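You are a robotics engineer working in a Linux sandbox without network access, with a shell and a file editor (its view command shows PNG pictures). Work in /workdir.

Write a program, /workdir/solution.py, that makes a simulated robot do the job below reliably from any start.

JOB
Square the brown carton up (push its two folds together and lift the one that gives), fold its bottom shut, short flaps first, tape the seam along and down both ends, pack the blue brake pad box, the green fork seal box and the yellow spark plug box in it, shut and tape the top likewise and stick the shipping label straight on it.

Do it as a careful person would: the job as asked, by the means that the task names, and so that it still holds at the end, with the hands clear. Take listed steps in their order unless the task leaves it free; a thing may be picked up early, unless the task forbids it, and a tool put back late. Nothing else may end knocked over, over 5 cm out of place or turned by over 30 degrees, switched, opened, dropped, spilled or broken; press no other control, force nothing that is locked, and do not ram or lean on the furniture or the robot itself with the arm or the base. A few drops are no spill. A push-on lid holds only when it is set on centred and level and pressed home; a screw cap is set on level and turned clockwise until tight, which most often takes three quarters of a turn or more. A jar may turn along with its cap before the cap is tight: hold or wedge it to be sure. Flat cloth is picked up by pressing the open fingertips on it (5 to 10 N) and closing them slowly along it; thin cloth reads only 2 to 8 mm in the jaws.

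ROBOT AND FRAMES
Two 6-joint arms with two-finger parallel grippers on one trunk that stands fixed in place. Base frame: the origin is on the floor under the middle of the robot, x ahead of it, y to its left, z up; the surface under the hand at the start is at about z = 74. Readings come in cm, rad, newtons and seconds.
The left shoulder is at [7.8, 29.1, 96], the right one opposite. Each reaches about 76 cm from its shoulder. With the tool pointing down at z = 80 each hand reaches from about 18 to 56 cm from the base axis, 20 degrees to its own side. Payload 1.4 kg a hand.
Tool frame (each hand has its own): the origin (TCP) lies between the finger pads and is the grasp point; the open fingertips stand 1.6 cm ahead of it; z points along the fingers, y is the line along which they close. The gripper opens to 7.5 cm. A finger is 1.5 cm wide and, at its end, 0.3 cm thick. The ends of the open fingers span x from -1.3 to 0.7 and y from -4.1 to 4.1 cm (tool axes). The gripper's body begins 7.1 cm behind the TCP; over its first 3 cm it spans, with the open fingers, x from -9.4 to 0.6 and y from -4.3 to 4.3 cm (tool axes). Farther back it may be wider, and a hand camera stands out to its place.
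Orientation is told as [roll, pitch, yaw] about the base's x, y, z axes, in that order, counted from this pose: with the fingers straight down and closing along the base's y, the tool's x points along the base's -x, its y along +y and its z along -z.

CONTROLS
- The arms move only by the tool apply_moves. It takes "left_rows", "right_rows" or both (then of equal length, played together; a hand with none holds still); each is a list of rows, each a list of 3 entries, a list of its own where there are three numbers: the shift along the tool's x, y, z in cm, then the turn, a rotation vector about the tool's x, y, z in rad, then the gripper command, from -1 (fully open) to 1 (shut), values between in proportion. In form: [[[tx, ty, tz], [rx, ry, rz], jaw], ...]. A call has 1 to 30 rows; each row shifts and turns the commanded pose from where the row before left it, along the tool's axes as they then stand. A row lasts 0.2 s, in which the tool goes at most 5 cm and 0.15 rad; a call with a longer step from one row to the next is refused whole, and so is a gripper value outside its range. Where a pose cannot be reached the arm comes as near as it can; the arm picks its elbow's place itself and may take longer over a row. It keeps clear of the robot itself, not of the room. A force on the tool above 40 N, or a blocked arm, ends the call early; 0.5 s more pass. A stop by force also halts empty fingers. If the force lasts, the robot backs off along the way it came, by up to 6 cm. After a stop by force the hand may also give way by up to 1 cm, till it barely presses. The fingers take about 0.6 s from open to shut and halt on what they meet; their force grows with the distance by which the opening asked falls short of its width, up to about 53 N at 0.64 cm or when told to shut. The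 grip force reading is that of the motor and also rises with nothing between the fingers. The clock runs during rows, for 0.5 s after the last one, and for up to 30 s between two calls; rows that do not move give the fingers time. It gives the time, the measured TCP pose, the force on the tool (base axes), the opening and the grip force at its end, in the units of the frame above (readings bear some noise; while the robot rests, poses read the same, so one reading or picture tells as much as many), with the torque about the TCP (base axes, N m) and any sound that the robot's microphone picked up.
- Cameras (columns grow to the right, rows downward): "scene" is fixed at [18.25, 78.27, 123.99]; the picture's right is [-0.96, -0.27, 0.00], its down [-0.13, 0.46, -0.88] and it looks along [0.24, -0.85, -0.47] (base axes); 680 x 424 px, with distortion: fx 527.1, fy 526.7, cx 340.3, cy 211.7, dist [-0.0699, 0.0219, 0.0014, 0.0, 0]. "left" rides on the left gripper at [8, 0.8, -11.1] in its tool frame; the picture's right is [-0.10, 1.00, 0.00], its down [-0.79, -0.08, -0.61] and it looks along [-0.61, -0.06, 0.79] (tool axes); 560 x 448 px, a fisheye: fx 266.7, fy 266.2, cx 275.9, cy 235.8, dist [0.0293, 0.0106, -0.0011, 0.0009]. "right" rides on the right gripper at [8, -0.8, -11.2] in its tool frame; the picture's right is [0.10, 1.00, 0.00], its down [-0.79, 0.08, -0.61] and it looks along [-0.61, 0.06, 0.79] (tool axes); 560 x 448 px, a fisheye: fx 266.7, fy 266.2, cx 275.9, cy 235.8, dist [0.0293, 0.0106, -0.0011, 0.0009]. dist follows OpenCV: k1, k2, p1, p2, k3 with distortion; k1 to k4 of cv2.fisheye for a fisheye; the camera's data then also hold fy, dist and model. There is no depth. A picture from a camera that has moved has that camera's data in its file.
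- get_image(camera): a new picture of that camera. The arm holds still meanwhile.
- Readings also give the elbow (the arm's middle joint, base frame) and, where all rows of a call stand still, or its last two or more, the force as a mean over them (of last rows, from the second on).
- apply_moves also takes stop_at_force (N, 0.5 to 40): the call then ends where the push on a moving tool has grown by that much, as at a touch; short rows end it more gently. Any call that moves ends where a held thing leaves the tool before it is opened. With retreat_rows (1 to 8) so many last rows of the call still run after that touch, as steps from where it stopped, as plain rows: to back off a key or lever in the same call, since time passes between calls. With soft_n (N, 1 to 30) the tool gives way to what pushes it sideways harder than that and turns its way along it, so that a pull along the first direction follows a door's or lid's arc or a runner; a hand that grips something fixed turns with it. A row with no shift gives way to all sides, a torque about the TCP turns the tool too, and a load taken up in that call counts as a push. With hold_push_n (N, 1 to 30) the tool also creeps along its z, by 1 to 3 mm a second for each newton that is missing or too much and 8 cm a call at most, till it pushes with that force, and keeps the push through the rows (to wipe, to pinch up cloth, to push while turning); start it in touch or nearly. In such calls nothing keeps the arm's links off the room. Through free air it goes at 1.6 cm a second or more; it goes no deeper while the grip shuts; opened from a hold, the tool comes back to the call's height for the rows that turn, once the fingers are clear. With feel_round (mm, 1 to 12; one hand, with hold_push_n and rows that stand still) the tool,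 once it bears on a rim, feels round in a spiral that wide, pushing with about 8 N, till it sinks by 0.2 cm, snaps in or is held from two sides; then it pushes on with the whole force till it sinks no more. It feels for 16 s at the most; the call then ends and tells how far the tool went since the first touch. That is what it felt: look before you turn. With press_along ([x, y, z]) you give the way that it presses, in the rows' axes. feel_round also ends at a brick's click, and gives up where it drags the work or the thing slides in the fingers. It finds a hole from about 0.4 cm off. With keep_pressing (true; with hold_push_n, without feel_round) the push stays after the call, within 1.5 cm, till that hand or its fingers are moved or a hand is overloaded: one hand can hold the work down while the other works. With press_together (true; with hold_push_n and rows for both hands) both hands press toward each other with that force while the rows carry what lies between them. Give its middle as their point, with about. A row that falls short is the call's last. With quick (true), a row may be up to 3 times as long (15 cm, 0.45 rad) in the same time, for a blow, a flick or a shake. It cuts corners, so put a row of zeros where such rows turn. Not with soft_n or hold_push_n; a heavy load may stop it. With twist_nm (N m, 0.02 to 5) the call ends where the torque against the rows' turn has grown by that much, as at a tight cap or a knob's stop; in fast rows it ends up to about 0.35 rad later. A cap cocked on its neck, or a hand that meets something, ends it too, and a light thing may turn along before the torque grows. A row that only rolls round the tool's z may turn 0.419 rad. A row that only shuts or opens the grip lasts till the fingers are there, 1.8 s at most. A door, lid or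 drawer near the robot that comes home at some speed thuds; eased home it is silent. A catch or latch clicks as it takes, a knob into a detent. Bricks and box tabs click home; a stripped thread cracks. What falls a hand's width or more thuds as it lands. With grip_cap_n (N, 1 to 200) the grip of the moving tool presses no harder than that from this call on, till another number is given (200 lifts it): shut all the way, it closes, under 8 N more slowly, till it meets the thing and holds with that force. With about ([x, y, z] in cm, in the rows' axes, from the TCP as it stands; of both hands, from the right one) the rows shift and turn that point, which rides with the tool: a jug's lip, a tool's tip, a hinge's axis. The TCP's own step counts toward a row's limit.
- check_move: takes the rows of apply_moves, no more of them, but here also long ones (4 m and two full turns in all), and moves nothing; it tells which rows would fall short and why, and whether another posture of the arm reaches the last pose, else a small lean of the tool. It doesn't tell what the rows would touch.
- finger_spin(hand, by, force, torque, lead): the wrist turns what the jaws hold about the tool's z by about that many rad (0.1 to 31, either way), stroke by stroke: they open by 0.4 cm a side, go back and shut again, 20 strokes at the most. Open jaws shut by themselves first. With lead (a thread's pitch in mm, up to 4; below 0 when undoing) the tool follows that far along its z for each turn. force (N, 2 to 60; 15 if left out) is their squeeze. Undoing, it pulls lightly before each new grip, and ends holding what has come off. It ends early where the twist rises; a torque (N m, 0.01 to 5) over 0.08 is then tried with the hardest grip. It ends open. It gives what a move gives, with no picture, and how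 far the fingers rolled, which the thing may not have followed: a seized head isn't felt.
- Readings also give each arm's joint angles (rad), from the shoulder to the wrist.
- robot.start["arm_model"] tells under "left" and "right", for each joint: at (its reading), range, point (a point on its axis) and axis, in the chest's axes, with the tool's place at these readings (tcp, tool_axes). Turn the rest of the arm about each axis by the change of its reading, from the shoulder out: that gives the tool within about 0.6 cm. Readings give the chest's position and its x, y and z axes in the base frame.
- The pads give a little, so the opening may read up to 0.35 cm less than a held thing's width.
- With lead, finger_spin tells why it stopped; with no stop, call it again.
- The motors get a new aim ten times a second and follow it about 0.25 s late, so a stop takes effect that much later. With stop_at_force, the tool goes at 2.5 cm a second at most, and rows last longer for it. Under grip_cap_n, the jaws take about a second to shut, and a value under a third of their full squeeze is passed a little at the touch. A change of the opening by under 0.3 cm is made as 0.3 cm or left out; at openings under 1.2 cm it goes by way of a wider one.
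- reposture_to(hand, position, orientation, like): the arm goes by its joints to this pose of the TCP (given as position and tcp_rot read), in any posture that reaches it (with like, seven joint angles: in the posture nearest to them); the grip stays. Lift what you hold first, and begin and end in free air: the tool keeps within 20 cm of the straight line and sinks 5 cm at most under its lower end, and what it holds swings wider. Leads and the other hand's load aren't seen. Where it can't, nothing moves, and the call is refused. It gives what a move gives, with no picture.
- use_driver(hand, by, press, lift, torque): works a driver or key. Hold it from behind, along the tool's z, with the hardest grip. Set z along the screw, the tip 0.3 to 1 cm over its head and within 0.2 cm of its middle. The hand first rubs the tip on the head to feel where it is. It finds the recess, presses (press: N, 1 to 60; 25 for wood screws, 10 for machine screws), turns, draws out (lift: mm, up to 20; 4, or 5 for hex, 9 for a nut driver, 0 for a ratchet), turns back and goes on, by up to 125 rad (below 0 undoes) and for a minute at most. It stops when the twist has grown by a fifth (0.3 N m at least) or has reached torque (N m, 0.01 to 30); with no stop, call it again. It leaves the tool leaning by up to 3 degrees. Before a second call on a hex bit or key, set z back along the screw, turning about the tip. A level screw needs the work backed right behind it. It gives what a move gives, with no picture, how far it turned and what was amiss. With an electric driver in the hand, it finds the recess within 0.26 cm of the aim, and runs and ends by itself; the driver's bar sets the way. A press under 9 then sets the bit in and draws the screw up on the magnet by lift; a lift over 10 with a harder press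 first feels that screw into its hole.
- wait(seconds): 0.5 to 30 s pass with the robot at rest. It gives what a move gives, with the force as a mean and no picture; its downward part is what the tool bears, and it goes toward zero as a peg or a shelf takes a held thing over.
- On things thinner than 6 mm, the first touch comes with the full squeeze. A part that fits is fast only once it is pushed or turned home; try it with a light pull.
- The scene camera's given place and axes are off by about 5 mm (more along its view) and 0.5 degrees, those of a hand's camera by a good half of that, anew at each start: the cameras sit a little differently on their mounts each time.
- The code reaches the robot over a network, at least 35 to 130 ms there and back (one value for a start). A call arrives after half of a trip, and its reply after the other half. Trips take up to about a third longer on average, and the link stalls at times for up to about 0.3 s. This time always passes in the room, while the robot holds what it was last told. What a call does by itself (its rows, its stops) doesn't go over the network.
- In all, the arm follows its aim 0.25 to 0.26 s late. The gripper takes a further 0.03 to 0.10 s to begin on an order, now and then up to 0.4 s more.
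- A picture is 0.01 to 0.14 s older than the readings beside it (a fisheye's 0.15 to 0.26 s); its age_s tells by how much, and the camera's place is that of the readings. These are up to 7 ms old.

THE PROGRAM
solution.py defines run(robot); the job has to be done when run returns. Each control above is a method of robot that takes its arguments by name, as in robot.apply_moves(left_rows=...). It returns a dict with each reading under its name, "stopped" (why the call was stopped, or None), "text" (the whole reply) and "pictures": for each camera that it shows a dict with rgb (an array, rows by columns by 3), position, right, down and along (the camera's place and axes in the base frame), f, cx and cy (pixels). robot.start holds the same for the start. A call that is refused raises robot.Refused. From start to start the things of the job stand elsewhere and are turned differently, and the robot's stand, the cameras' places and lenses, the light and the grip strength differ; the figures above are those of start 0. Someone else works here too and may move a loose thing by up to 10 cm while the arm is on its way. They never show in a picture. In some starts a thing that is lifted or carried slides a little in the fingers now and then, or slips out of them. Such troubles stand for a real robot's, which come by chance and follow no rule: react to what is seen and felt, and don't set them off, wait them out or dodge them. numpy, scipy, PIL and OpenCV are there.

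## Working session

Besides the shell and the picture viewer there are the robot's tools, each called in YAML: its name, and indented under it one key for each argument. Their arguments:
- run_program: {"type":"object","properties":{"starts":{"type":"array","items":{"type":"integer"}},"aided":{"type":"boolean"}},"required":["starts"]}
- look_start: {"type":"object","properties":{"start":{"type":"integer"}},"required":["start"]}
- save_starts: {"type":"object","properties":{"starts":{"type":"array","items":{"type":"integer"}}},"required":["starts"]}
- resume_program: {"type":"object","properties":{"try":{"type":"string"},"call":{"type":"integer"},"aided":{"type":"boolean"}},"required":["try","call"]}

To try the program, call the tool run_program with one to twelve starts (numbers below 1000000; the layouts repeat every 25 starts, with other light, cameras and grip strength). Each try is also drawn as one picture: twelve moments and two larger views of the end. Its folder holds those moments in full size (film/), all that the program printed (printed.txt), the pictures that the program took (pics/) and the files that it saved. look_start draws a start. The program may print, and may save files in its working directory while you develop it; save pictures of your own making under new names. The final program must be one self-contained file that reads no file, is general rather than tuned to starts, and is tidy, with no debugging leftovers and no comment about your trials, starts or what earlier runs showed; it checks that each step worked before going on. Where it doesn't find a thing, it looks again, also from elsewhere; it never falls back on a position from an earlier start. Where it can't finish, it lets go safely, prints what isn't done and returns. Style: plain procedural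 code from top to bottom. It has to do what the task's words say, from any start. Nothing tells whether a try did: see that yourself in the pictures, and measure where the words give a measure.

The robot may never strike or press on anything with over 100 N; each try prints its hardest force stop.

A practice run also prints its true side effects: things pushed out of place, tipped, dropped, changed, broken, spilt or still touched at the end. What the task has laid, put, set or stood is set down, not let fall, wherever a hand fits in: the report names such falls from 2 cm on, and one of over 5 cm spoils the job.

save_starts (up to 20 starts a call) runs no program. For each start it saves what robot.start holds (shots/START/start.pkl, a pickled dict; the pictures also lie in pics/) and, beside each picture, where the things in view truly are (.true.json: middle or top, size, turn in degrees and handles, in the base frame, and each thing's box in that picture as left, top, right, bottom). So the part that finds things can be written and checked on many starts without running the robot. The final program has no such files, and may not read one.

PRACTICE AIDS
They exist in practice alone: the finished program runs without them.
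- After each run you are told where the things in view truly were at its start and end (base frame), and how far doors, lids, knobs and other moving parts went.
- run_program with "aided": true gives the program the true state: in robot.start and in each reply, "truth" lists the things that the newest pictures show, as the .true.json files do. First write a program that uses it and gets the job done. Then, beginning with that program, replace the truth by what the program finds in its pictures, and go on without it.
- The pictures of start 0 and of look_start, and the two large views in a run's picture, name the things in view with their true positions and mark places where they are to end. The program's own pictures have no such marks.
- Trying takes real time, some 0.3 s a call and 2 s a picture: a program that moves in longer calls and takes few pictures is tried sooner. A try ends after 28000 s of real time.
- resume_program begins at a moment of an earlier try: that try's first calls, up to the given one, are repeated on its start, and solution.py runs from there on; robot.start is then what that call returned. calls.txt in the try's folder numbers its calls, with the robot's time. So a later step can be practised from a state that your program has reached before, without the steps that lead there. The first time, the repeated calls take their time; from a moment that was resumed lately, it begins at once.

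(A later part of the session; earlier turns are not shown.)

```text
truly, at the start (base frame, cm): brown carton middle [43.0, -22.0, 74.2], turned -90.0 degrees; blue brake pad box middle [38.1, 10.8, 75.8], turned -5.0 degrees; brown carton inside top [38.5, -22.0, 81.8], turned -90.0 degrees; green fork seal box middle [36.4, -4.0, 75.7], turned -6.0 degrees; yellow spark plug box middle [37.8, 3.3, 75.7], turned -4.0 degrees; shipping label middle [54.1, -2.1, 81.5], turned -100.0 degrees; brown carton left bottom flap middle [34.5, -18.5, 74.8], turned to 0.0 degrees (shut 90.0, open 0.0); brown carton front bottom flap middle [34.1, -22.0, 74.2], turned to 0.0 degrees (shut 90.0, open 0.0); brown carton left wall middle [43.0, -18.5, 74.8], turned to 2.0 degrees (shut 90.0, open 0.0); brown carton back bottom flap middle [34.1, -37.0, 75.1], turned to 0.0 degrees (shut 90.0, open 0.0); brown carton back wall middle [43.0, -37.0, 75.1], turned to 178.0 degrees (shut 90.0, open 0.0); orange spares tray middle [37.4, 3.4, 74.7], turned -95.0 degrees; brown carton right bottom flap middle [34.5, -40.5, 74.4], turned to -0.0 degrees (shut 90.0, open 0.0); brown carton left top flap middle [51.5, -18.5, 74.8], turned to 0.0 degrees (shut 90.0, open 0.0); brown carton front top flap middle [51.9, -22.0, 74.2], turned to 0.0 degrees (shut 90.0, open 0.0); brown carton right wall middle [43.0, -40.5, 74.4], turned to 2.0 degrees (shut 90.0, open 0.0)
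truly, at the end (base frame, cm): brown carton middle [51.0, -19.7, 79.2], turned -58.0 degrees; shipping label middle [42.2, -25.4, 84.5], turned -149.0 degrees; brown carton back top flap middle [41.5, -26.3, 84.3], turned to 90.3 degrees (shut 90.0, open 0.0); brown carton back wall middle [38.3, -28.4, 79.2], turned to 92.6 degrees (shut 90.0, open 0.0); brown carton right top flap middle [48.4, -30.4, 83.9], turned to 90.0 degrees (shut 90.0, open 0.0); brown carton right wall middle [50.5, -33.6, 79.2], turned to 87.4 degrees (shut 90.0, open 0.0); brown carton left top flap middle [40.9, -17.7, 83.9], turned to 90.4 degrees (shut 90.0, open 0.0); brown carton front top flap middle [47.7, -21.7, 84.3], turned to 90.2 degrees (shut 90.0, open 0.0); red tape gun middle [40.5, -66.4, 76.9], turned -2.0 degrees; brown carton left wall middle [38.7, -14.5, 79.2], turned to 87.4 degrees (shut 90.0, open 0.0); orange spares tray middle [37.4, 3.4, 74.7], turned -95.0 degrees
truly, parts that move: brown carton left bottom flap turns from 90 (shut) to 0 (open) degrees: 0 at the start, 0 to 157.4 on the way, 89.7 at the end; brown carton front bottom flap turns from 90 (shut) to 0 (open) degrees: 0 at the start, -1.9 to 90.4 on the way, 90 at the end; brown carton left wall turns from 90 (shut) to 0 (open) degrees: 2 at the start, 2 to 133.8 on the way, 87.4 at the end; brown carton back bottom flap turns from 90 (shut) to 0 (open) degrees: 0 at the start, -1.5 to 90.4 on the way, 90 at the end; brown carton back wall turns from 90 (shut) to 0 (open) degrees: 178 at the start, 46.2 to 178 on the way, 92.6 at the end; brown carton right bottom flap turns from 90 (shut) to 0 (open) degrees: -0 at the start, -0.1 to 157.5 on the way, 89.7 at the end; brown carton left top flap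 turns from 90 (shut) to 0 (open) degrees: 0 at the start, 0 to 149.3 on the way, 90.4 at the end; brown carton front top flap turns from 90 (shut) to 0 (open) degrees: 0 at the start, -0.2 to 90.3 on the way, 90.2 at the end

start 731: the program ran to its end; ended at 2150 s after 1120 calls; force stops 0; side effects: none; picture: runs/157_start731/film.png
truly, at the start (base frame, cm): brown carton middle [53.0, -27.0, 74.2], turned -90.0 degrees; blue brake pad box middle [49.1, 8.9, 75.8], turned -16.0 degrees; brown carton inside top [48.5, -27.0, 81.8], turned -90.0 degrees; green fork seal box middle [44.8, -5.4, 75.7], turned -17.0 degrees; yellow spark plug box middle [47.4, 1.6, 75.7], turned -14.0 degrees; shipping label middle [63.3, -4.3, 81.5], turned -91.0 degrees; brown carton left bottom flap middle [44.5, -23.5, 74.8], turned to 0.0 degrees (shut 90.0, open 0.0); brown carton front bottom flap middle [44.1, -27.0, 74.2], turned to 0.0 degrees (shut 90.0, open 0.0); brown carton back bottom flap middle [44.1, -42.0, 75.1], turned to 0.0 degrees (shut 90.0, open 0.0); brown carton left wall middle [53.0, -23.5, 74.8], turned to 2.0 degrees (shut 90.0, open 0.0); brown carton right bottom flap middle [44.5, -45.5, 74.4], turned to -0.0 degrees (shut 90.0, open 0.0); brown carton back wall middle [53.0, -42.0, 75.1], turned to 178.0 degrees (shut 90.0, open 0.0); brown carton right wall middle [53.0, -45.5, 74.4], turned to 2.0 degrees (shut 90.0, open 0.0); brown carton left top flap middle [61.5, -23.5, 74.8], turned to 0.0 degrees (shut 90.0, open 0.0); orange spares tray middle [47.0, 1.7, 74.7], turned -106.0 degrees; brown carton front top flap middle [61.9, -27.0, 74.2], turned to 0.0 degrees (shut 90.0, open 0.0)
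truly, at the end (base frame, cm): brown carton middle [53.3, -23.9, 79.2], turned -57.0 degrees; shipping label middle [45.1, -29.3, 84.5], turned -146.0 degrees; brown carton back top flap middle [43.9, -30.5, 84.3], turned to 90.3 degrees (shut 90.0, open 0.0); brown carton back wall middle [40.7, -32.6, 79.2], turned to 91.4 degrees (shut 90.0, open 0.0); brown carton right top flap middle [51.0, -34.4, 83.9], turned to 90.1 degrees (shut 90.0, open 0.0); brown carton left top flap middle [43.0, -22.0, 83.9], turned to 90.2 degrees (shut 90.0, open 0.0); brown carton front top flap middle [50.1, -26.0, 84.3], turned to 90.2 degrees (shut 90.0, open 0.0); brown carton back bottom flap middle [43.9, -30.5, 74.2], turned to 90.0 degrees (shut 90.0, open 0.0); brown carton right wall middle [53.1, -37.6, 79.2], turned to 88.6 degrees (shut 90.0, open 0.0); brown carton left wall middle [40.9, -18.9, 79.2], turned to 88.6 degrees (shut 90.0, open 0.0); red tape gun middle [53.0, -63.1, 76.9], turned 1.0 degrees
truly, parts that move: brown carton left bottom flap turns from 90 (shut) to 0 (open) degrees: 0 at the start, 0 to 157.4 on the way, 89.7 at the end; brown carton front bottom flap turns from 90 (shut) to 0 (open) degrees: 0 at the start, -1.5 to 90.5 on the way, 90 at the end; brown carton back bottom flap turns from 90 (shut) to 0 (open) degrees: 0 at the start, -1.5 to 90.4 on the way, 90 at the end; brown carton left wall turns from 90 (shut) to 0 (open) degrees: 2 at the start, 2 to 135 on the way, 88.6 at the end; brown carton right bottom flap turns from 90 (shut) to 0 (open) degrees: -0 at the start, -0 to 156 on the way, 89.7 at the end; brown carton back wall turns from 90 (shut) to 0 (open) degrees: 178 at the start, 45 to 178 on the way, 91.4 at the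 end; brown carton right wall turns from 90 (shut) to 0 (open) degrees: 2 at the start, 2 to 135 on the way, 88.6 at the end; brown carton left top flap turns from 90 (shut) to 0 (open) degrees: 0 at the start, 0 to 149.3 on the way, 90.2 at the end

start 732: the program ran to its end; ended at 2344 s after 1255 calls; force stops 0; side effects: none; picture: runs/157_start732/film.png
truly, at the start (base frame, cm): brown carton middle [53.0, -17.0, 74.2], turned -90.0 degrees; blue brake pad box middle [45.7, 26.5, 75.8], turned 6.0 degrees; brown carton inside top [48.5, -17.0, 81.8], turned -90.0 degrees; green fork seal box middle [46.9, 11.7, 75.7], turned 5.0 degrees; yellow spark plug box middle [46.8, 19.1, 75.7], turned 7.0 degrees; shipping label middle [63.1, 6.1, 81.5], turned -107.0 degrees; brown carton left bottom flap middle [44.5, -13.5, 74.8], turned to 0.0 degrees (shut 90.0, open 0.0); brown carton front bottom flap middle [44.1, -17.0, 74.2], turned to 0.0 degrees (shut 90.0, open 0.0); brown carton back bottom flap middle [44.1, -32.0, 75.1], turned to 0.0 degrees (shut 90.0, open 0.0); brown carton left wall middle [53.0, -13.5, 74.8], turned to 2.0 degrees (shut 90.0, open 0.0); brown carton right bottom flap middle [44.5, -35.5, 74.4], turned to -0.0 degrees (shut 90.0, open 0.0); brown carton back wall middle [53.0, -32.0, 75.1], turned to 178.0 degrees (shut 90.0, open 0.0); brown carton right wall middle [53.0, -35.5, 74.4], turned to 2.0 degrees (shut 90.0, open 0.0); brown carton left top flap middle [61.5, -13.5, 74.8], turned to 0.0 degrees (shut 90.0, open 0.0); orange spares tray middle [46.4, 19.1, 74.7], turned -84.0 degrees; brown carton front top flap middle [61.9, -17.0, 74.2], turned to 0.0 degrees (shut 90.0, open 0.0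)
truly, at the end (base frame, cm): brown carton middle [53.5, -16.9, 79.2], turned -57.0 degrees; shipping label middle [45.0, -22.7, 84.5], turned -147.0 degrees; brown carton back top flap middle [44.2, -23.7, 84.3], turned to 90.3 degrees (shut 90.0, open 0.0); brown carton back wall middle [41.0, -25.7, 79.2], turned to 92.3 degrees (shut 90.0, open 0.0); brown carton right top flap middle [51.1, -27.6, 83.9], turned to 90.0 degrees (shut 90.0, open 0.0); brown carton right wall middle [53.3, -30.7, 79.2], turned to 87.7 degrees (shut 90.0, open 0.0); brown carton left top flap middle [43.4, -15.0, 83.9], turned to 90.2 degrees (shut 90.0, open 0.0); brown carton back bottom flap middle [44.2, -23.7, 74.2], turned to 90.0 degrees (shut 90.0, open 0.0); brown carton front top flap middle [50.3, -19.0, 84.3], turned to 90.2 degrees (shut 90.0, open 0.0); orange spares tray middle [46.4, 19.1, 74.7], turned -84.0 degrees; red tape gun middle [55.7, -53.9, 76.9], turned 7.0 degrees; brown carton left wall middle [41.2, -11.9, 79.2], turned to 87.7 degrees (shut 90.0, open 0.0)
truly, parts that move: brown carton left bottom flap turns from 90 (shut) to 0 (open) degrees: 0 at the start, -0.2 to 155.1 on the way, 89.7 at the end; brown carton front bottom flap turns from 90 (shut) to 0 (open) degrees: 0 at the start, -2 to 90.4 on the way, 90 at the end; brown carton back bottom flap turns from 90 (shut) to 0 (open) degrees: 0 at the start, -1.8 to 90.4 on the way, 90 at the end; brown carton left wall turns from 90 (shut) to 0 (open) degrees: 2 at the start, 2 to 133.2 on the way, 87.7 at the end; brown carton right bottom flap turns from 90 (shut) to 0 (open) degrees: -0 at the start, -0.1 to 154.7 on the way, 89.7 at the end; brown carton back wall turns from 90 (shut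) to 0 (open) degrees: 178 at the start, 46.8 to 178 on the way, 92.3 at the end; brown carton right wall turns from 90 (shut) to 0 (open) degrees: 2 at the start, 2 to 133.2 on the way, 87.7 at the end; brown carton left top flap turns from 90 (shut) to 0 (open) degrees: 0 at the start, 0 to 149.3 on the way, 90.2 at the end

start 733: the program ran to its end; ended at 720 s after 368 calls; force stops 0; side effects: none; picture: runs/157_start733/film.png
truly, at the start (base frame, cm): brown carton middle [47.2, -21.6, 74.2], turned -90.0 degrees; blue brake pad box middle [42.3, 1.6, 75.8], turned -169.0 degrees; brown carton inside top [42.7, -21.6, 81.8], turned -90.0 degrees; green fork seal box middle [39.8, 16.3, 75.7], turned -170.0 degrees; yellow spark plug box middle [40.5, 8.8, 75.7], turned -168.0 degrees; shipping label middle [57.1, 6.7, 81.5], turned -79.0 degrees; brown carton front bottom flap middle [38.3, -21.6, 74.2], turned to 0.0 degrees (shut 90.0, open 0.0); brown carton left bottom flap middle [38.7, -18.1, 74.8], turned to 0.0 degrees (shut 90.0, open 0.0); brown carton back bottom flap middle [38.3, -36.6, 75.1], turned to 0.0 degrees (shut 90.0, open 0.0); brown carton left wall middle [47.2, -18.1, 74.8], turned to 2.0 degrees (shut 90.0, open 0.0); brown carton right bottom flap middle [38.7, -40.1, 74.4], turned to -0.0 degrees (shut 90.0, open 0.0); brown carton back wall middle [47.2, -36.6, 75.1], turned to 178.0 degrees (shut 90.0, open 0.0); brown carton right wall middle [47.2, -40.1, 74.4], turned to 2.0 degrees (shut 90.0, open 0.0); brown carton left top flap middle [55.7, -18.1, 74.8], turned to 0.0 degrees (shut 90.0, open 0.0); brown carton front top flap middle [56.0, -21.6, 74.2], turned to 0.0 degrees (shut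 90.0, open 0.0); brown carton back top flap middle [56.1, -36.6, 75.1], turned to 0.0 degrees (shut 90.0, open 0.0)
truly, at the end (base frame, cm): brown carton middle [39.4, -28.0, 86.6], turned -54.0 degrees; blue brake pad box middle [42.3, 1.6, 75.8], turned -169.0 degrees; green fork seal box middle [39.8, 16.3, 75.7], turned -170.0 degrees; yellow spark plug box middle [40.5, 8.8, 75.7], turned -168.0 degrees; shipping label middle [57.1, 6.7, 81.5], turned -79.0 degrees; brown carton front bottom flap middle [39.4, -28.0, 95.5], turned to 0.1 degrees (shut 90.0, open 0.0); brown carton right bottom flap middle [51.5, -31.3, 94.7], turned to 26.4 degrees (shut 90.0, open 0.0); brown carton front top flap middle [39.5, -27.9, 77.8], turned to 1.1 degrees (shut 90.0, open 0.0); brown carton right wall middle [52.5, -32.7, 86.6], turned to 87.0 degrees (shut 90.0, open 0.0); brown carton left bottom flap middle [40.1, -16.1, 94.7], turned to 26.2 degrees (shut 90.0, open 0.0); brown carton left wall middle [39.2, -14.7, 86.6], turned to 87.0 degrees (shut 90.0, open 0.0); red tape gun middle [48.5, -54.9, 76.9], turned -7.0 degrees; brown carton back bottom flap middle [52.2, -19.5, 95.5], turned to 0.0 degrees (shut 90.0, open 0.0); brown carton right top flap middle [52.5, -32.8, 78.2], turned to -0.0 degrees (shut 90.0, open 0.0); brown carton back wall middle [52.2, -19.5, 86.6], turned to 93.0 degrees (shut 90.0, open 0.0); brown carton left top flap middle [39.2, -14.7, 78.2], turned to -0.0 degrees (shut 90.0, open 0.0)
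truly, parts that move: brown carton front bottom flap turns from 90 (shut) to 0 (open) degrees: 0 at the start, -0.4 to 0.5 on the way, 0.1 at the end; brown carton left bottom flap turns from 90 (shut) to 0 (open) degrees: 0 at the start, 0 to 49 on the way, 26.2 at the end; brown carton back bottom flap turns from 90 (shut) to 0 (open) degrees: 0 at the start, 0 to 0 on the way, 0 at the end; brown carton left wall turns from 90 (shut) to 0 (open) degrees: 2 at the start, 2 to 133 on the way, 87 at the end; brown carton right bottom flap turns from 90 (shut) to 0 (open) degrees: -0 at the start, -0.6 to 49.2 on the way, 26.4 at the end; brown carton back wall turns from 90 (shut) to 0 (open) degrees: 178 at the start, 47 to 178 on the way, 93 at the end; brown carton right wall turns from 90 (shut) to 0 (open) degrees: 2 at the start, 2 to 133 on the way, 87 at the end; brown carton left top flap turns from 90 (shut) to 0 (open) degrees: 0 at the start, 0 to 0 on the way, -0 at the end
Stopped, as a move was out of reach. Not done: fold its bottom shut, tape its bottom, turn it upright, pack the blue box, pack the green box, pack the yellow box, fold its top shut, tape its top, stick the label on

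start 734: the program ran to its end; ended at 2249 s after 1128 calls; force stops 0; side effects: none; picture: runs/157_start734/film.png
truly, at the start (base frame, cm): brown carton middle [48.0, -12.0, 74.2], turned -90.0 degrees; blue brake pad box middle [41.7, 22.9, 75.8], turned 3.0 degrees; brown carton inside top [43.5, -12.0, 81.8], turned -90.0 degrees; green fork seal box middle [42.2, 8.0, 75.7], turned 2.0 degrees; yellow spark plug box middle [42.5, 15.5, 75.7], turned 4.0 degrees; shipping label middle [58.4, 17.3, 81.5], turned -93.0 degrees; brown carton left bottom flap middle [39.5, -8.5, 74.8], turned to 0.0 degrees (shut 90.0, open 0.0); brown carton front bottom flap middle [39.1, -12.0, 74.2], turned to 0.0 degrees (shut 90.0, open 0.0); orange spares tray middle [42.1, 15.4, 74.7], turned -87.0 degrees; brown carton left wall middle [48.0, -8.5, 74.8], turned to 2.0 degrees (shut 90.0, open 0.0); brown carton back bottom flap middle [39.1, -27.0, 75.1], turned to 0.0 degrees (shut 90.0, open 0.0); brown carton back wall middle [48.0, -27.0, 75.1], turned to 178.0 degrees (shut 90.0, open 0.0); brown carton left top flap middle [56.5, -8.5, 74.8], turned to 0.0 degrees (shut 90.0, open 0.0); label feeder middle [61.0, 17.2, 77.7], turned -93.0 degrees; brown carton front top flap middle [56.9, -12.0, 74.2], turned to 0.0 degrees (shut 90.0, open 0.0); brown carton back top flap middle [56.9, -27.0, 75.1], turned to 0.0 degrees (shut 90.0, open 0.0)
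truly, at the end (base frame, cm): brown carton middle [52.7, -18.0, 79.2], turned -58.0 degrees; shipping label middle [44.0, -23.4, 84.5], turned -148.0 degrees; brown carton back top flap middle [43.2, -24.6, 84.3], turned to 90.3 degrees (shut 90.0, open 0.0); brown carton back wall middle [40.0, -26.6, 79.2], turned to 92.4 degrees (shut 90.0, open 0.0); brown carton right top flap middle [50.1, -28.6, 83.9], turned to 90.1 degrees (shut 90.0, open 0.0); brown carton right wall middle [52.2, -31.8, 79.2], turned to 87.6 degrees (shut 90.0, open 0.0); brown carton left top flap middle [42.6, -15.9, 83.9], turned to 90.3 degrees (shut 90.0, open 0.0); orange spares tray middle [42.1, 15.5, 74.7], turned -87.0 degrees; brown carton front top flap middle [49.4, -20.0, 84.3], turned to 90.2 degrees (shut 90.0, open 0.0); red tape gun middle [53.0, -44.6, 76.9], turned -5.0 degrees; brown carton left wall middle [40.4, -12.8, 79.2], turned to 87.6 degrees (shut 90.0, open 0.0); label feeder middle [61.0, 17.2, 77.7], turned -93.0 degrees
truly, parts that move: brown carton left bottom flap turns from 90 (shut) to 0 (open) degrees: 0 at the start, 0 to 157.1 on the way, 89.7 at the end; brown carton front bottom flap turns from 90 (shut) to 0 (open) degrees: 0 at the start, -2.5 to 90.5 on the way, 90 at the end; brown carton left wall turns from 90 (shut) to 0 (open) degrees: 2 at the start, 2 to 133.1 on the way, 87.6 at the end; brown carton back bottom flap turns from 90 (shut) to 0 (open) degrees: 0 at the start, -1.6 to 90.5 on the way, 90 at the end; brown carton back wall turns from 90 (shut) to 0 (open) degrees: 178 at the start, 46.9 to 178 on the way, 92.4 at the end; brown carton left top flap turns from 90 (shut) to 0 (open) degrees: 0 at the start, 0 to 149.3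 on the way, 90.3 at the end; brown carton front top flap turns from 90 (shut) to 0 (open) degrees: 0 at the start, 0 to 90.3 on the way, 90.2 at the end; brown carton back top flap turns from 90 (shut) to 0 (open) degrees: 0 at the start, -1.1 to 90.4 on the way, 90.3 at the end

start 735: the program ran to its end; ended at 2238 s after 1124 calls; force stops 0; side effects: none; picture: runs/157_start735/film.png
truly, at the start (base frame, cm): brown carton middle [47.6, -22.4, 74.2], turned -90.0 degrees; blue brake pad box middle [40.3, 12.7, 75.8], turned 3.0 degrees; brown carton inside top [43.1, -22.4, 81.8], turned -90.0 degrees; green fork seal box middle [40.8, -2.2, 75.7], turned 2.0 degrees; yellow spark plug box middle [41.1, 5.3, 75.7], turned 4.0 degrees; shipping label middle [58.3, 1.6, 81.5], turned -75.0 degrees; brown carton left bottom flap middle [39.0, -18.9, 74.8], turned to 0.0 degrees (shut 90.0, open 0.0); brown carton front bottom flap middle [38.7, -22.4, 74.2], turned to 0.0 degrees (shut 90.0, open 0.0); brown carton back bottom flap middle [38.7, -37.4, 75.1], turned to 0.0 degrees (shut 90.0, open 0.0); brown carton left wall middle [47.5, -18.9, 74.8], turned to 2.0 degrees (shut 90.0, open 0.0); brown carton right bottom flap middle [39.1, -40.9, 74.4], turned to -0.0 degrees (shut 90.0, open 0.0); brown carton back wall middle [47.6, -37.4, 75.1], turned to 178.0 degrees (shut 90.0, open 0.0); brown carton right wall middle [47.6, -40.9, 74.4], turned to 2.0 degrees (shut 90.0, open 0.0); brown carton left top flap middle [56.0, -18.9, 74.8], turned to 0.0 degrees (shut 90.0, open 0.0); brown carton front top flap middle [56.4, -22.4, 74.2], turned to 0.0 degrees (shut 90.0, open 0.0); brown carton back top flap middle [56.5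, -37.4, 75.1], turned to 0.0 degrees (shut 90.0, open 0.0)
truly, at the end (base frame, cm): brown carton middle [52.2, -18.2, 79.2], turned -60.0 degrees; shipping label middle [43.1, -23.3, 84.5], turned -150.0 degrees; brown carton back top flap middle [42.5, -24.5, 84.3], turned to 90.3 degrees (shut 90.0, open 0.0); brown carton back wall middle [39.2, -26.4, 79.2], turned to 92.6 degrees (shut 90.0, open 0.0); brown carton right top flap middle [49.2, -28.7, 83.9], turned to 90.0 degrees (shut 90.0, open 0.0); brown carton right wall middle [51.3, -32.0, 79.2], turned to 87.4 degrees (shut 90.0, open 0.0); brown carton left top flap middle [42.2, -15.8, 83.9], turned to 90.2 degrees (shut 90.0, open 0.0); brown carton back bottom flap middle [42.5, -24.5, 74.2], turned to 90.0 degrees (shut 90.0, open 0.0); brown carton front top flap middle [48.9, -20.1, 84.3], turned to 90.1 degrees (shut 90.0, open 0.0); red tape gun middle [52.8, -54.4, 76.9], turned -3.0 degrees; brown carton left wall middle [40.1, -12.6, 79.2], turned to 87.4 degrees (shut 90.0, open 0.0); brown carton left bottom flap middle [42.2, -15.8, 74.5], turned to 89.7 degrees (shut 90.0, open 0.0); orange spares tray middle [40.7, 5.2, 74.7], turned -87.0 degrees
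truly, parts that move: brown carton left bottom flap turns from 90 (shut) to 0 (open) degrees: 0 at the start, -0.2 to 154.2 on the way, 89.7 at the end; brown carton front bottom flap turns from 90 (shut) to 0 (open) degrees: 0 at the start, -2.5 to 90.4 on the way, 90 at the end; brown carton back bottom flap turns from 90 (shut) to 0 (open) degrees: 0 at the start, -1.6 to 90.4 on the way, 90 at the end; brown carton left wall turns from 90 (shut) to 0 (open) degrees: 2 at the start, 2 to 132.7 on the way, 87.4 at the end; brown carton right bottom flap turns from 90 (shut) to 0 (open) degrees: -0 at the start, -0 to 155.8 on the way, 89.7 at the end; brown carton back wall turns from 90 (shut) to 0 (open) degrees: 178 at the start, 47.3 to 178 on the way, 92.6 at the end; brown carton right wall turns from 90 (shut) to 0 (open) degrees: 2 at the start, 2 to 132.7 on the way, 87.4 at the end; brown carton left top flap turns from 90 (shut) to 0 (open) degrees: 0 at the start, 0 to 149.2 on the way, 90.2 at the end
```

View /workdir/runs/157_start726/film.png

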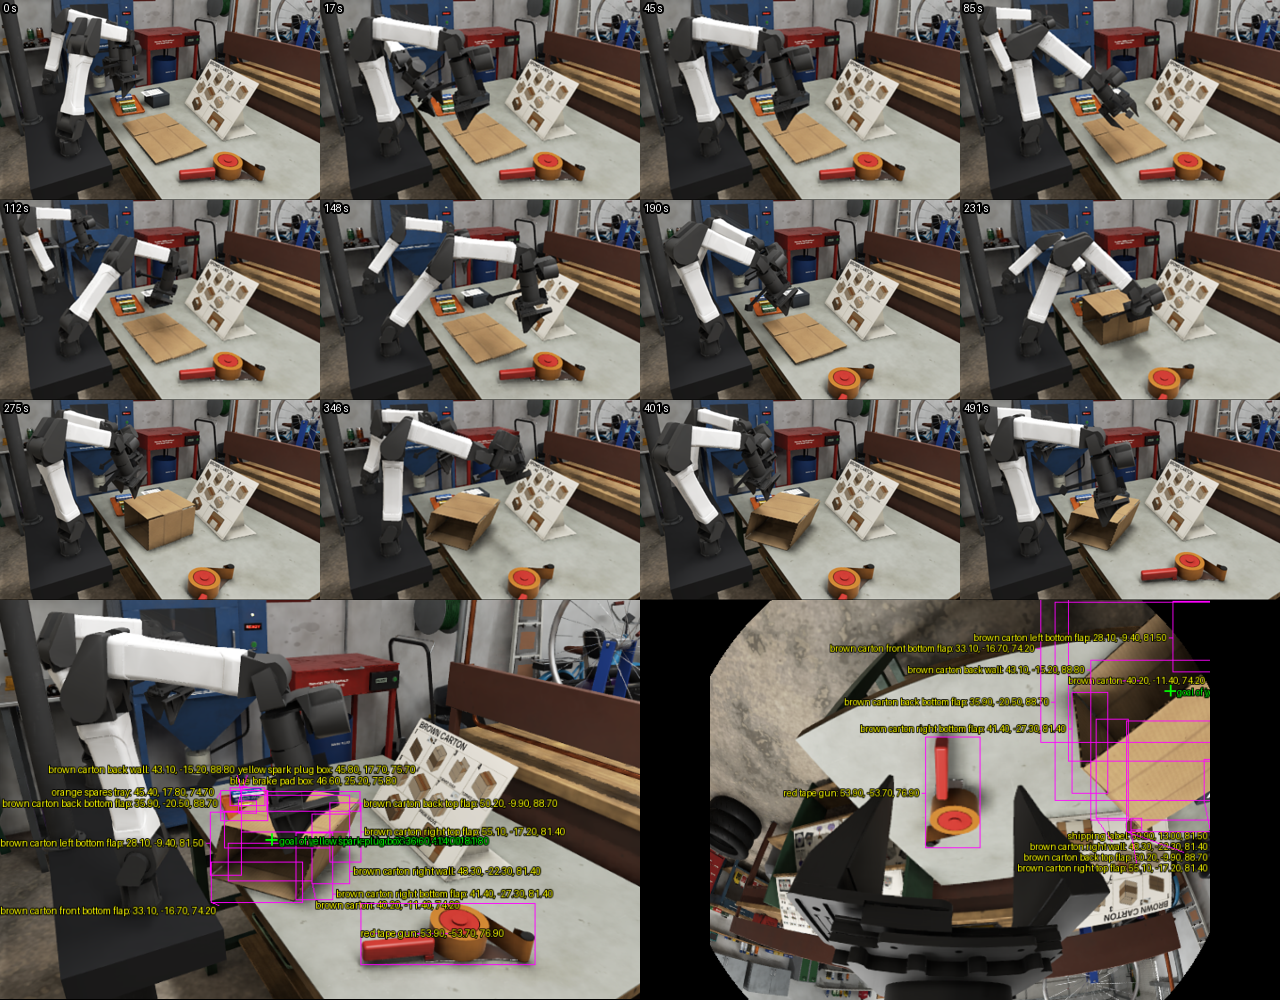

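```bash
cd /workdir && cat src/e_carton.py
```

```text
# ---------------------------------------------------------------- squaring the carton and turning it over

FAR, LEFT, NEAR, RIGHT = range(4)
STAND = (np.zeros(3), np.column_stack([EZ, EY, -EX]))
TOP = 5.3
STRAIGHT = (0, 0, 0, 0)
FOLD_ROOM = 3.1


def world(goal):
    """A pose given from the carton's middle, with z up and y toward its left end, in the robot's frame."""
    G = rot(EZ, heading(S.place[1][:, 1]) - 90)
    return S.place[0] + G @ goal[0], G @ goal[1]


def way(*direction):
    return world((np.zeros(3), np.eye(3)))[1] @ vec(*direction)


def underside():
    """The axes of the lying carton on the bench under its front wall's middle."""
    return within(S.place, 0, cos(S.shape[0]) * WIDE / 2, -sin(S.shape[0]) * WIDE / 2 - BOARD), S.place[1]


def fold_room(base):
    """The room for the left finger between the tray and the flat carton on these axes."""
    return clearance(np.array([within(base, x, 11.1, 0.5) for x in (-8, -6, -4, -2)]), S.room["tray"]).min()


def fetch_flat():
    """Slide the flat carton to its place, with a fingertip of each hand on top of it."""
    start, end = lying(*underside()[0][:2], heading(S.place[1][:, 0]), 2), lying(*S.spot["flat"], 2)
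    fixed, routes = surroundings("carton", "table"), {}
    for hand in HANDS:
        def pose_at(hand, x, t, up=0.0):
            place = within(between(start, end, t), -4, 8 * side_of(hand), 0.6 + up)
            return fingertips(place, EZ, tool(heading(place - (6, 30 * side_of(hand), 0)), x[0]))

        x = decide("slide the carton", lambda x: (ease(hand, pose_at(hand, x, t, up), fixed, 0, touching=True) for t in (0, 1) for up in (0, 7)), (25,), (12,))
        routes[hand] = functools.partial(pose_at, hand, x)
    high = 2 + WIDE * sin(S.shape[0])
    make_room("left", routes["left"](0, high))
    for hand in HANDS:
        approach(hand, routes[hand](0, high), 0)
    move(v=0.3, **{h: routes[h](0) for h in HANDS}, lenient=1)
    stay(*HANDS, push={h: -4 * EZ for h in HANDS}, lenient=1); th('on')
    play({h: [routes[h](t) for t in np.linspace(0, 1, 2 + steps(start, end, 0.6, 2))] for h in HANDS}, lenient=2); th('fetched')
    note_carton(end, (2, STRAIGHT, STRAIGHT))
    move(v=1, **{h: routes[h](1, high) for h in HANDS}, push={h: np.zeros(3) for h in HANDS})


def square_up(gaps):
    """Push the two folds together, lift the right one as it gives, and bend the walls on past square so that they stay so.
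    One right finger stands on the bench; the next of the gaps sets how high on the fold the other bears."""
    survey(squares=range(2, 136, 12))
    if 74 < S.shape[0] < 106:
        return
    astray = norm(underside()[0][:2] - S.spot["flat"][:2]) + 0.3 * abs(wrap(heading(S.place[1][:, 0]) - S.spot["flat"][2]))
    if S.shape[0] < 20 and (astray > 3.5 or fold_room(underside()) < FOLD_ROOM):
        fetch_flat()
        survey(squares=range(2, 136, 12))
    start, gap = max(2.0, S.shape[0]), next(gaps)
    on = lambda point, R, tip: at(within(underside(), *point), underside()[1] @ R, tip)
    fixed = surroundings("carton", "table")
    near = np.interp(norm(within(underside(), 0, -26, 0)[:2] - (6, -30)), (45, 50), (2.5, 4))

    def left_pose(x, y=11.1, up=0.0):
        R = tool(0, x[0], min(x[2], 15), -x[1])
        return on((-near, y, up - 0.6 * R[2, 1]), R, vec(0.6, -0.3, 1.6))

    def right_pose(x, angle, out=0.0, up=0.0):
        R = tool(np.clip(x[1], -30, 0), x[0], -15, 30)
        return on((-near, -11.1 - out - WIDE * cos(angle), (gap + 0.6) * R[2, 1] + up + WIDE * (sin(angle) - sin(2))), R, vec(0.6, gap / 2 + 0.3, 1.6))

    def nest_pose(x, angle, r=15.2, slid=0.0):
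        Q = rot(EX, min(x[1], 90 - angle / 2))
        ridge = vec(1.5 - near, -11 - slid - r * cos(angle), 0.5 + r * sin(angle))
        return on(ridge - Q @ EZ * (0.1 + 1.5 / math.tan(rad(angle / 2))), Q @ tool(0, x[0]), vec(0.6, 0, 1.6))

    slid_to = lambda slid, angle: lying(*within(underside(), 0, -slid, 0)[:2], heading(underside()[1][:, 0]), angle)
    room = lambda slid: clearance(filled([corners(b) for b in panels(slid_to(slid, 135), 135)[3:6]], 1.5), fixed).min()
    slid = next((d for d in range(12) if room(d) > 1.8), 12)
    free = lambda hand, gap, *goals: (ease(hand, goal, fixed, gap, touching=True) for goal in goals)
    try:
        xl = decide("hold the left fold", lambda x: (e + 0.5 for e in free("left", 0, left_pose(x, 12), left_pose(x, 12, 5))), (18, 33, 15), (12, 4, 6))
        xs = decide("slide the carton", lambda x: free("left", 0, left_pose(x, 11 - slid, 1), left_pose(x, 11 - slid, 5)), xl, (15, 10, 6))
        xr = decide("lift the right fold", lambda x: free("right", gap, right_pose(x, start), right_pose(x, start, 1, 3), right_pose(x, 62)), (18, 0), (10, 10))
        xn = decide("bend the walls", lambda x: free("right", 4, nest_pose(x, 68), nest_pose(x, 72, 15.2, slid), nest_pose(x, 80, 19, slid)), (28, 50), (10, 4))
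    except Trouble:
        S.spot["flat"] = S.spot["flat"] + np.clip(vec(47, -22, 0) - S.spot["flat"], -4, 4)
        fetch_flat()
        raise
    nest = functools.partial(nest_pose, xn)
    pushes = lambda left, right: dict(left=underside()[1] @ left, right=underside()[1] @ right)
    span = lambda: norm(where("left") - where("right"))

    def lift(a, b, force):
        f = force * unit(vec(0, LONG + WIDE * cos(b), -WIDE * sin(b) * (b > 10))) + 0.5 * EZ
        play(dict(left=[left_pose(xl)], right=[right_pose(xr, t) for t in np.linspace(a, b, 7)[1:]]), pushes((0, -f[1], -5), f)); th('a%d' % b)
        if miss("right") @ underside()[1][:, 1] > 3.7 or abs(miss("left")[1]) > 2.5:
            raise Trouble("a finger slipped off the carton's fold")

    make_room("left", left_pose(xl, 12, 5))
    approach("left", left_pose(xl, 12, 4), 0)
    approach("right", right_pose(xr, start, 1, 3), gap)
    confirm()
    flat = start < 5
    move(v=1, left=left_pose(xl, 12, 1.2), right=right_pose(xr, start, 1, 1.2))
    settle(*HANDS)
    move(v=0.25, left=left_pose(xl, 12, -0.5), right=right_pose(xr, start, 1, -0.5 * flat), lenient=1)
    move(n=6, left=left_pose(xl), right=right_pose(xr, start), push=pushes((0, -5, -4), (0, 5, -2.5 * flat)), lenient=1); th('in')
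    if miss("left")[2] > 0.6:
        raise Trouble("a finger does not come down beside the carton's fold")
    if flat:
        move(n=4, left=left_pose(xl), right=right_pose(xr, start), push=pushes((0, -11, -5), (0, 11, -1))); th('F')
        wide = span()
        lift(start, 6, 17)
        lift(6, 10, 20)
        lift(10, 26, 15)
        log('span', wide - span())
        if wide - span() < 0.4:
            lift(26, start, 8)
            raise Trouble("the carton's fold does not give")
    for a, b in itertools.pairwise(sorted(t for t in {26 if flat else start, 34, 48, 62} if t >= start)):
        lift(a, b, np.interp(b, (34, 48, 62), (12, 9, 6)))
    move(n=8, right=nest(68), gap=dict(right=4.2), push=dict(right=underside()[1] @ (0, 6, -0.5))); th('nest')
    if miss("right") @ underside()[1][:, 1] < -2.2:
        raise Trouble("the fingers do not get astride the carton's fold")
    move(n=4, left=left_pose(xl, 11.0, 1), right=nest(72), gap=dict(right=3), push=pushes((0, -2, 0), (0, 1.5, -4))); th('up')
    if slid:
        shares = np.linspace(0, 1, slid + 3)
        play(dict(left=[left_pose(xl + t * (xs - xl), 11 - t * slid, 1) for t in shares], right=[nest(72, slid=t * slid) for t in shares]),
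             pushes((0, -4.5, 0), (0, 0.5, -4))); th('slid')

    def sweep(a, b, force):
        f = force * vec(0, cos(b), -sin(b)) + 1.5 * vec(0, sin(b), cos(b))
        play(dict(right=[nest(t, slid=slid) for t in np.linspace(a, b, int((b - a) / 3) + 2)[1:]]), dict(right=underside()[1] @ f)); th('a%d' % b, ['right'])

    sweep(72, 78, 8)
    move(n=3, left=left_pose(xs, 14 - slid, 5), push=dict(left=np.zeros(3)))
    S.room["carton"] = panels(slid_to(slid, 90), 90)
    travel("left", PARK["left"])
    sweep(78, 95, 8)
    sweep(95, 118, 7)
    angle = 118
    while angle < 138 and where("right", vec(0, 0, 1.0))[2] > TABLE + 11.6:
        sweep(angle, angle + 4, 6)
        angle += 4
    rest(8); th('held')
    play(dict(right=[nest(t, 15.2 + 0.06 * (angle - t), slid) for t in np.linspace(angle, 80, 18)]), dict(right=np.zeros(3)))
    move(v=2, right=nest(80, 19, slid)); th('free')
    note_carton(slid_to(slid, 86), (86, STRAIGHT, STRAIGHT))
    survey(squares=range(2, 136, 12))
    if not 74 < S.shape[0] < 106:
        raise Trouble("the carton does not stay square")


def free_place(x, y, yaw, deep):
    """x, y and heading of the carton at a place or to its right, clear of the tray and the feeder."""
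    things = S.room["tray"] + S.room["feeder"] + S.room["label"]
    room = lambda y: clearance(filled([corners((vec(x, y, TABLE), rot(EZ, yaw), vec(11.4, deep / 2, 1)))], 1.5), things).min()
    return vec(x, next((y - d for d in range(14) if room(y - d) > 2.5), y - 14), yaw)


def stood(spot, tipped=0):
    """The carton's pose at x, y and heading, tipped by an angle about its length, away from the robot."""
    along = S.place[1][:, 1]
    return resting((vec(*spot[:2], 0), rot(EZ, spot[2] - heading(along)) @ rot(along, tipped) @ S.place[1]), S.shape)


def shift_carton(end, force=8.0):
    """Clamp the carton's end walls between the hands and take it to another pose.
    It is clamped over its middle as it is to stand, so that its own weight turns it the same way as the hands do."""
    shape, up = S.shape, end[1].T @ EZ
    blocks = panels((np.zeros(3), np.eye(3)), *shape)
    middle = np.average([c for c, _, _ in blocks], axis=0, weights=[s[0] * s[1] for _, _, s in blocks])
    pivot = np.clip(middle + up * 5, -vec(3.6, 0, 5), vec(3.6, 0, 5)) * (1, 0, 1)
    turns = int(abs(S.place[1][2] @ up) < 0.7)
    n = max(4, steps(S.place, end, 1.2, 6))

    def stages():
        """The carton's poses: it is lifted to clear the bench as it turns, and sinks only at the last."""
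        places = [shifted(resting(between(S.place, end, t), shape), EZ) for t in np.linspace(0, 1, n + 1)]
        heights = [within(place, *pivot)[2] for place in places]
        return [S.place] + [shifted(place, vec(-4 * turns * k / n, 0, max(heights[:k + 2]) - heights[k])) for k, place in enumerate(places)] + [end]

    places = stages()
    normal = lambda hand, k: places[k][1][:, 1] * side_of(hand)

    def pose_at(hand, x, k, rolled, off=0.0):
        s, out = side_of(hand), normal(hand, k)
        R = tool(heading(s * out) - 90, x[0] - x[1] * rolled, x[2], -s * x[3])
        return fingertips(within(places[k], *pivot) + out * (LONG / 2 + BOARD + off - pivot[2] / math.tan(rad(shape[0])) * s), out, R, OPEN)

    routes, fixed = {}, surroundings("carton")
    for hand in HANDS:
        def judge(x):
            yield (x[1] - 40) / 35 if turns else 2 - abs(x[1]) / 8
            for k, rolled, off in ((-1, 1, 3), (0, 0, 3), (-2, 1, 0), (0, 0, 0), (-1, 0.2, 3), (n // 2, 0.3, 0), (-2, 0.2, 0)):
                yield ease(hand, pose_at(hand, x, k, rolled, off), fixed + panels(places[k], *shape), OPEN, touching=True)
        routes[hand] = functools.partial(pose_at, hand, decide("clamp the carton", judge, (68, 75, 0, 25) if turns else (35, 0, 0, 25), (15, 20, 15, 10)))
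    force = min(norm(bearable(h, routes[h](k, -k), -force * normal(h, k))) for h in HANDS for k in (0, -1))
    squeeze = lambda k, f: {h: -f * normal(h, k) + 0.5 * EZ * (k not in (0, -1)) for h in HANDS}
    both = lambda *where: {h: routes[h](*where) for h in HANDS}
    make_room("left", routes["left"](0, 0, 3))
    for hand in HANDS:
        approach(hand, routes[hand](0, 0, 3), OPEN, foremost(normal(hand, 0), routes[hand](0, 0)[1], OPEN))
    confirm()
    places = stages()
    move(v=1, **both(0, 0, 0.6))
    settle(*HANDS)
    move(v=0.3, n=4, **both(0, 0), push=squeeze(0, force), lenient=2); th('clamp'); log('force', force)
    play({h: line(routes[h](0, 0), routes[h](1, 0), 2) + [routes[h](k + 1, 0.6 * k / n) for k in range(1, n + 1)] for h in HANDS},
         squeeze(-2, force), lenient=2); th('over')
    note_carton(end, shape)
    rolled = 0.6
    for _ in range(3 * turns):
        rest(1)
        wanted = np.clip(rolled - find_swing(places[-2], within(places[-2], *pivot)) / 65, 0.2, 1)
        if abs(wanted - rolled) < 0.1:
            break
        play({h: [routes[h](-2, t) for t in np.linspace(rolled, wanted, 9)[1:]] for h in HANDS}, lenient=2); th('turned')
        rolled = wanted
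    move(v=0.5, **both(-1, rolled), push=squeeze(-1, force), lenient=2); th('down')
    move(n=4, **both(-1, rolled, 0.4), push=squeeze(-1, 0))
    move(v=1, **both(-1, rolled, 3)); th('free')


def tip_over(wanted):
    """Give the carton a quarter turn, which leaves its x pointing as wanted: up (1), down (-1) or level (0)."""
    if abs(S.place[1][2, 0] - wanted) > 0.5:
        before = S.place
        try:
            survey()
            shift_carton(stood(S.spot["turning"], 90))
            survey()
        except Trouble:
            let_go()
            if S.place is not before and abs(S.place[1][2, 0] - wanted) < 0.5:
                note_carton(resting((S.place[0], rot(S.place[1][:, 1], -90) @ S.place[1]), S.shape), S.shape)
            raise


def stand_up():
    """Turn the lying carton onto the end that points away from the robot; from then on its x points up."""
    attempt(tip_over, -1)
    note_carton((S.place[0], S.place[1] @ rot(EY, 180)), (180 - S.shape[0], S.shape[2], S.shape[1]))


def on_flap(blocks, flap, x, up=0.0):
    """The pose for pinching an upper flap's edge: the pitch along the flap, and how far along from its middle."""
    c, A, _ = blocks[3 * flap + 2]
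    u, along = A[:, 0], A[:, 1] * (-1 if flap == LEFT else 1)
    return c + (FLAP / 2 - 1.5 + up) * u + x[1] * along, np.column_stack([along, np.cross(u, along), u]) @ tool(0, x[0])


def plan_pinch(hand, flap, stages, seed, bounds, beside=None):
    """How a hand can keep pinching a flap while the carton goes through stages, each given by its blocks."""
    fixed = surroundings("carton")

    def judge(x):
        yield min(x[1] - min(bounds), max(bounds) - x[1]) / 2
        for blocks, up in [(stages[0], 4), (stages[-1], 4)] + [(blocks, 0) for blocks in stages]:
            yield ease(hand, on_flap(blocks, flap, x, up), fixed + blocks[:3 * flap + 2] + blocks[3 * flap + 3:], 3.0, beside and beside(blocks), True)

    return decide("pinch a flap", judge, (seed, np.mean(bounds)), (25, 2))


def pinch_flap(hand, goal, force=25):
    move(v=1, **{hand: goal})
    settle(hand)
    if not shut(hand, force, 0.12, 0.8):
        raise Trouble("a flap is not between the fingers")


def carry_open(end):
    """Pinch the near and the right flap, and by them take the carton to another pose and square it."""
    def stage(t, lift=0.0):
        return panels(shifted(between(S.place, end, t), lift * EZ), S.shape[0] + t * (90 - S.shape[0]), *S.shape[1:])

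    stages = [stage(t) for t in (0, 0.5, 1)]
    xl = plan_pinch("left", NEAR, stages, 35, (-9.5, -4))
    xr = plan_pinch("right", RIGHT, stages, 15, (0, 6.5), lambda blocks: figure("left", on_flap(blocks, NEAR, xl), 3.0))
    poses = lambda t, lift=0.0, up=0.0: dict(left=on_flap(stage(t, lift), NEAR, xl, up), right=on_flap(stage(t, lift), RIGHT, xr, up))
    make_room("left", poses(0, up=4)["left"])
    for hand in HANDS:
        approach(hand, poses(0, up=4)[hand], 3.5)
    confirm()
    for hand in HANDS:
        pinch_flap(hand, poses(0)[hand])
    th('pinch')
    path = [poses(0, 0.6)] + [poses(t, 1.2) for t in np.linspace(0, 1, 2 + steps(S.place, end, 0.8, 2.5))] + [poses(1, 0.7)]
    play({hand: [both[hand] for both in path] for hand in HANDS}); th('over')
    note_carton(end, (90, *S.shape[1:]))
    settle(*HANDS); th('set')
    move(v=0.3, **poses(1)); th('down')
    stay(*HANDS, gap=dict(left=3.0, right=3.0))
    move(v=1, **poses(1, up=4)); th('free')


def to_work(loose=()):
    """Look at the standing carton, and take it to its place for work if it is not there or not square."""
    work = S.spot["work"]
    survey(loose)
    for _ in range(3):
        pinchable = abs(S.shape[2][NEAR]) < 20 and S.shape[2][RIGHT] < 30
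        astray = norm(S.place[0][:2] - work[:2]) > 3 or abs(wrap(heading(S.place[1][:, 1]) - work[2])) > 9
        if not (astray or pinchable and floppy(S.shape) and abs(S.shape[0] - 90) > 3):
            return
        (carry_open if pinchable else shift_carton)(stood(work))
        survey(loose)
```

```bash
cd /workdir && awk '$1+0>=150' runs/157_start726/calls.txt | cut -c1-150 | sed -n 1,3p; wc -l runs/157_start726/calls.txt; sed -n '150,262p' runs/157_start726/calls.txt | cut -c1-110 | grep -v -E "reposture" | awk '{printf "%s | ", $0} NR%3==0 {print ""}' | sed 's/  */ /g' | cut -c1-260
```

```text
150 274.1 s apply_moves
151 274.9 s apply_moves
152 275.0 s get_image
261 runs/157_start726/calls.txt
150 274.1 s apply_moves | 151 274.9 s apply_moves | 152 275.0 s get_image | 
153 275.1 s get_image | 154 275.2 s get_image | 155 284.7 s apply_moves | 
156 286.3 s apply_moves | 157 287.3 s apply_moves | 158 288.2 s apply_moves | 
159 289.2 s apply_moves | 160 296.2 s apply_moves | 161 297.2 s apply_moves | 
162 298.2 s apply_moves | 163 299.2 s apply_moves | 164 300.3 s apply_moves | 
165 300.4 s get_image | 166 300.5 s get_image | 167 300.6 s get_image | 
168 302.9 s apply_moves | 169 303.9 s apply_moves | 170 304.8 s apply_moves | 
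171 305.8 s apply_moves | 172 307.2 s apply_moves | 173 311.4 s apply_moves | 
174 313.0 s wait | 175 313.1 s get_image | 176 313.2 s get_image | 
177 313.3 s get_image | 178 315.9 s apply_moves | 179 317.5 s wait | 
180 317.6 s get_image | 181 317.7 s get_image | 182 317.8 s get_image | 
183 320.4 s apply_moves | 184 322.0 s wait | 185 322.0 s get_image | 
186 322.1 s get_image | 187 322.3 s get_image | 188 325.1 s apply_moves | 
189 326.6 s apply_moves | 190 327.8 s apply_moves | 191 335.2 s apply_moves | 
192 337.8 s apply_moves | 193 346.3 s apply_moves | 194 350.1 s apply_moves | 
195 350.9 s apply_moves | 196 350.9 s get_image | 197 351.1 s get_image | 
198 351.2 s get_image | 199 358.6 s apply_moves | 200 363.3 s apply_moves | 
201 364.1 s apply_moves | 202 364.1 s get_image | 203 364.2 s get_image | 
204 364.4 s get_image | 205 376.3 s apply_moves | 206 379.3 s apply_moves | 
207 382.5 s apply_moves | 208 383.2 s apply_moves | 209 383.3 s get_image | 
210 383.4 s get_image | 211 383.6 s get_image | 212 390.3 s apply_moves | 
213 392.2 s apply_moves | 214 397.2 s apply_moves | 215 400.5 s apply_moves | 
216 401.3 s apply_moves | 217 401.4 s get_image | 218 401.5 s get_image | 
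219 401.6 s get_image | 220 407.4 s apply_moves | 221 411.5 s apply_moves | 
222 415.8 s apply_moves | 223 420.0 s apply_moves | 224 420.8 s apply_moves | 
225 420.9 s get_image | 226 421.0 s get_image | 227 421.1 s get_image | 
228 427.2 s apply_moves | 229 431.3 s apply_moves | 230 435.6 s apply_moves | 
231 439.8 s apply_moves | 232 440.6 s apply_moves | 233 440.7 s get_image | 
234 440.8 s get_image | 235 440.9 s get_image | 236 446.9 s apply_moves | 
237 451.1 s apply_moves | 238 451.9 s apply_moves | 239 451.9 s get_image | 
240 455.8 s apply_moves | 241 456.8 s apply_moves | 242 457.8 s apply_moves | 
243 458.8 s apply_moves | 244 458.8 s get_image | 245 460.9 s apply_moves | 
246 461.9 s apply_moves | 247 462.9 s apply_moves | 248 463.8 s apply_moves | 
249 467.0 s apply_moves | 250 468.2 s apply_moves | 251 469.6 s apply_moves | 
252 476.5 s apply_moves | 253 477.5 s apply_moves | 254 479.3 s apply_moves | 
255 481.3 s apply_moves | 256 482.7 s apply_moves | 257 485.2 s apply_moves | 
258 486.0 s apply_moves | 259 486.1 s get_image | 260 487.4 s apply_moves | 
261 491.1 s apply_moves | 
```

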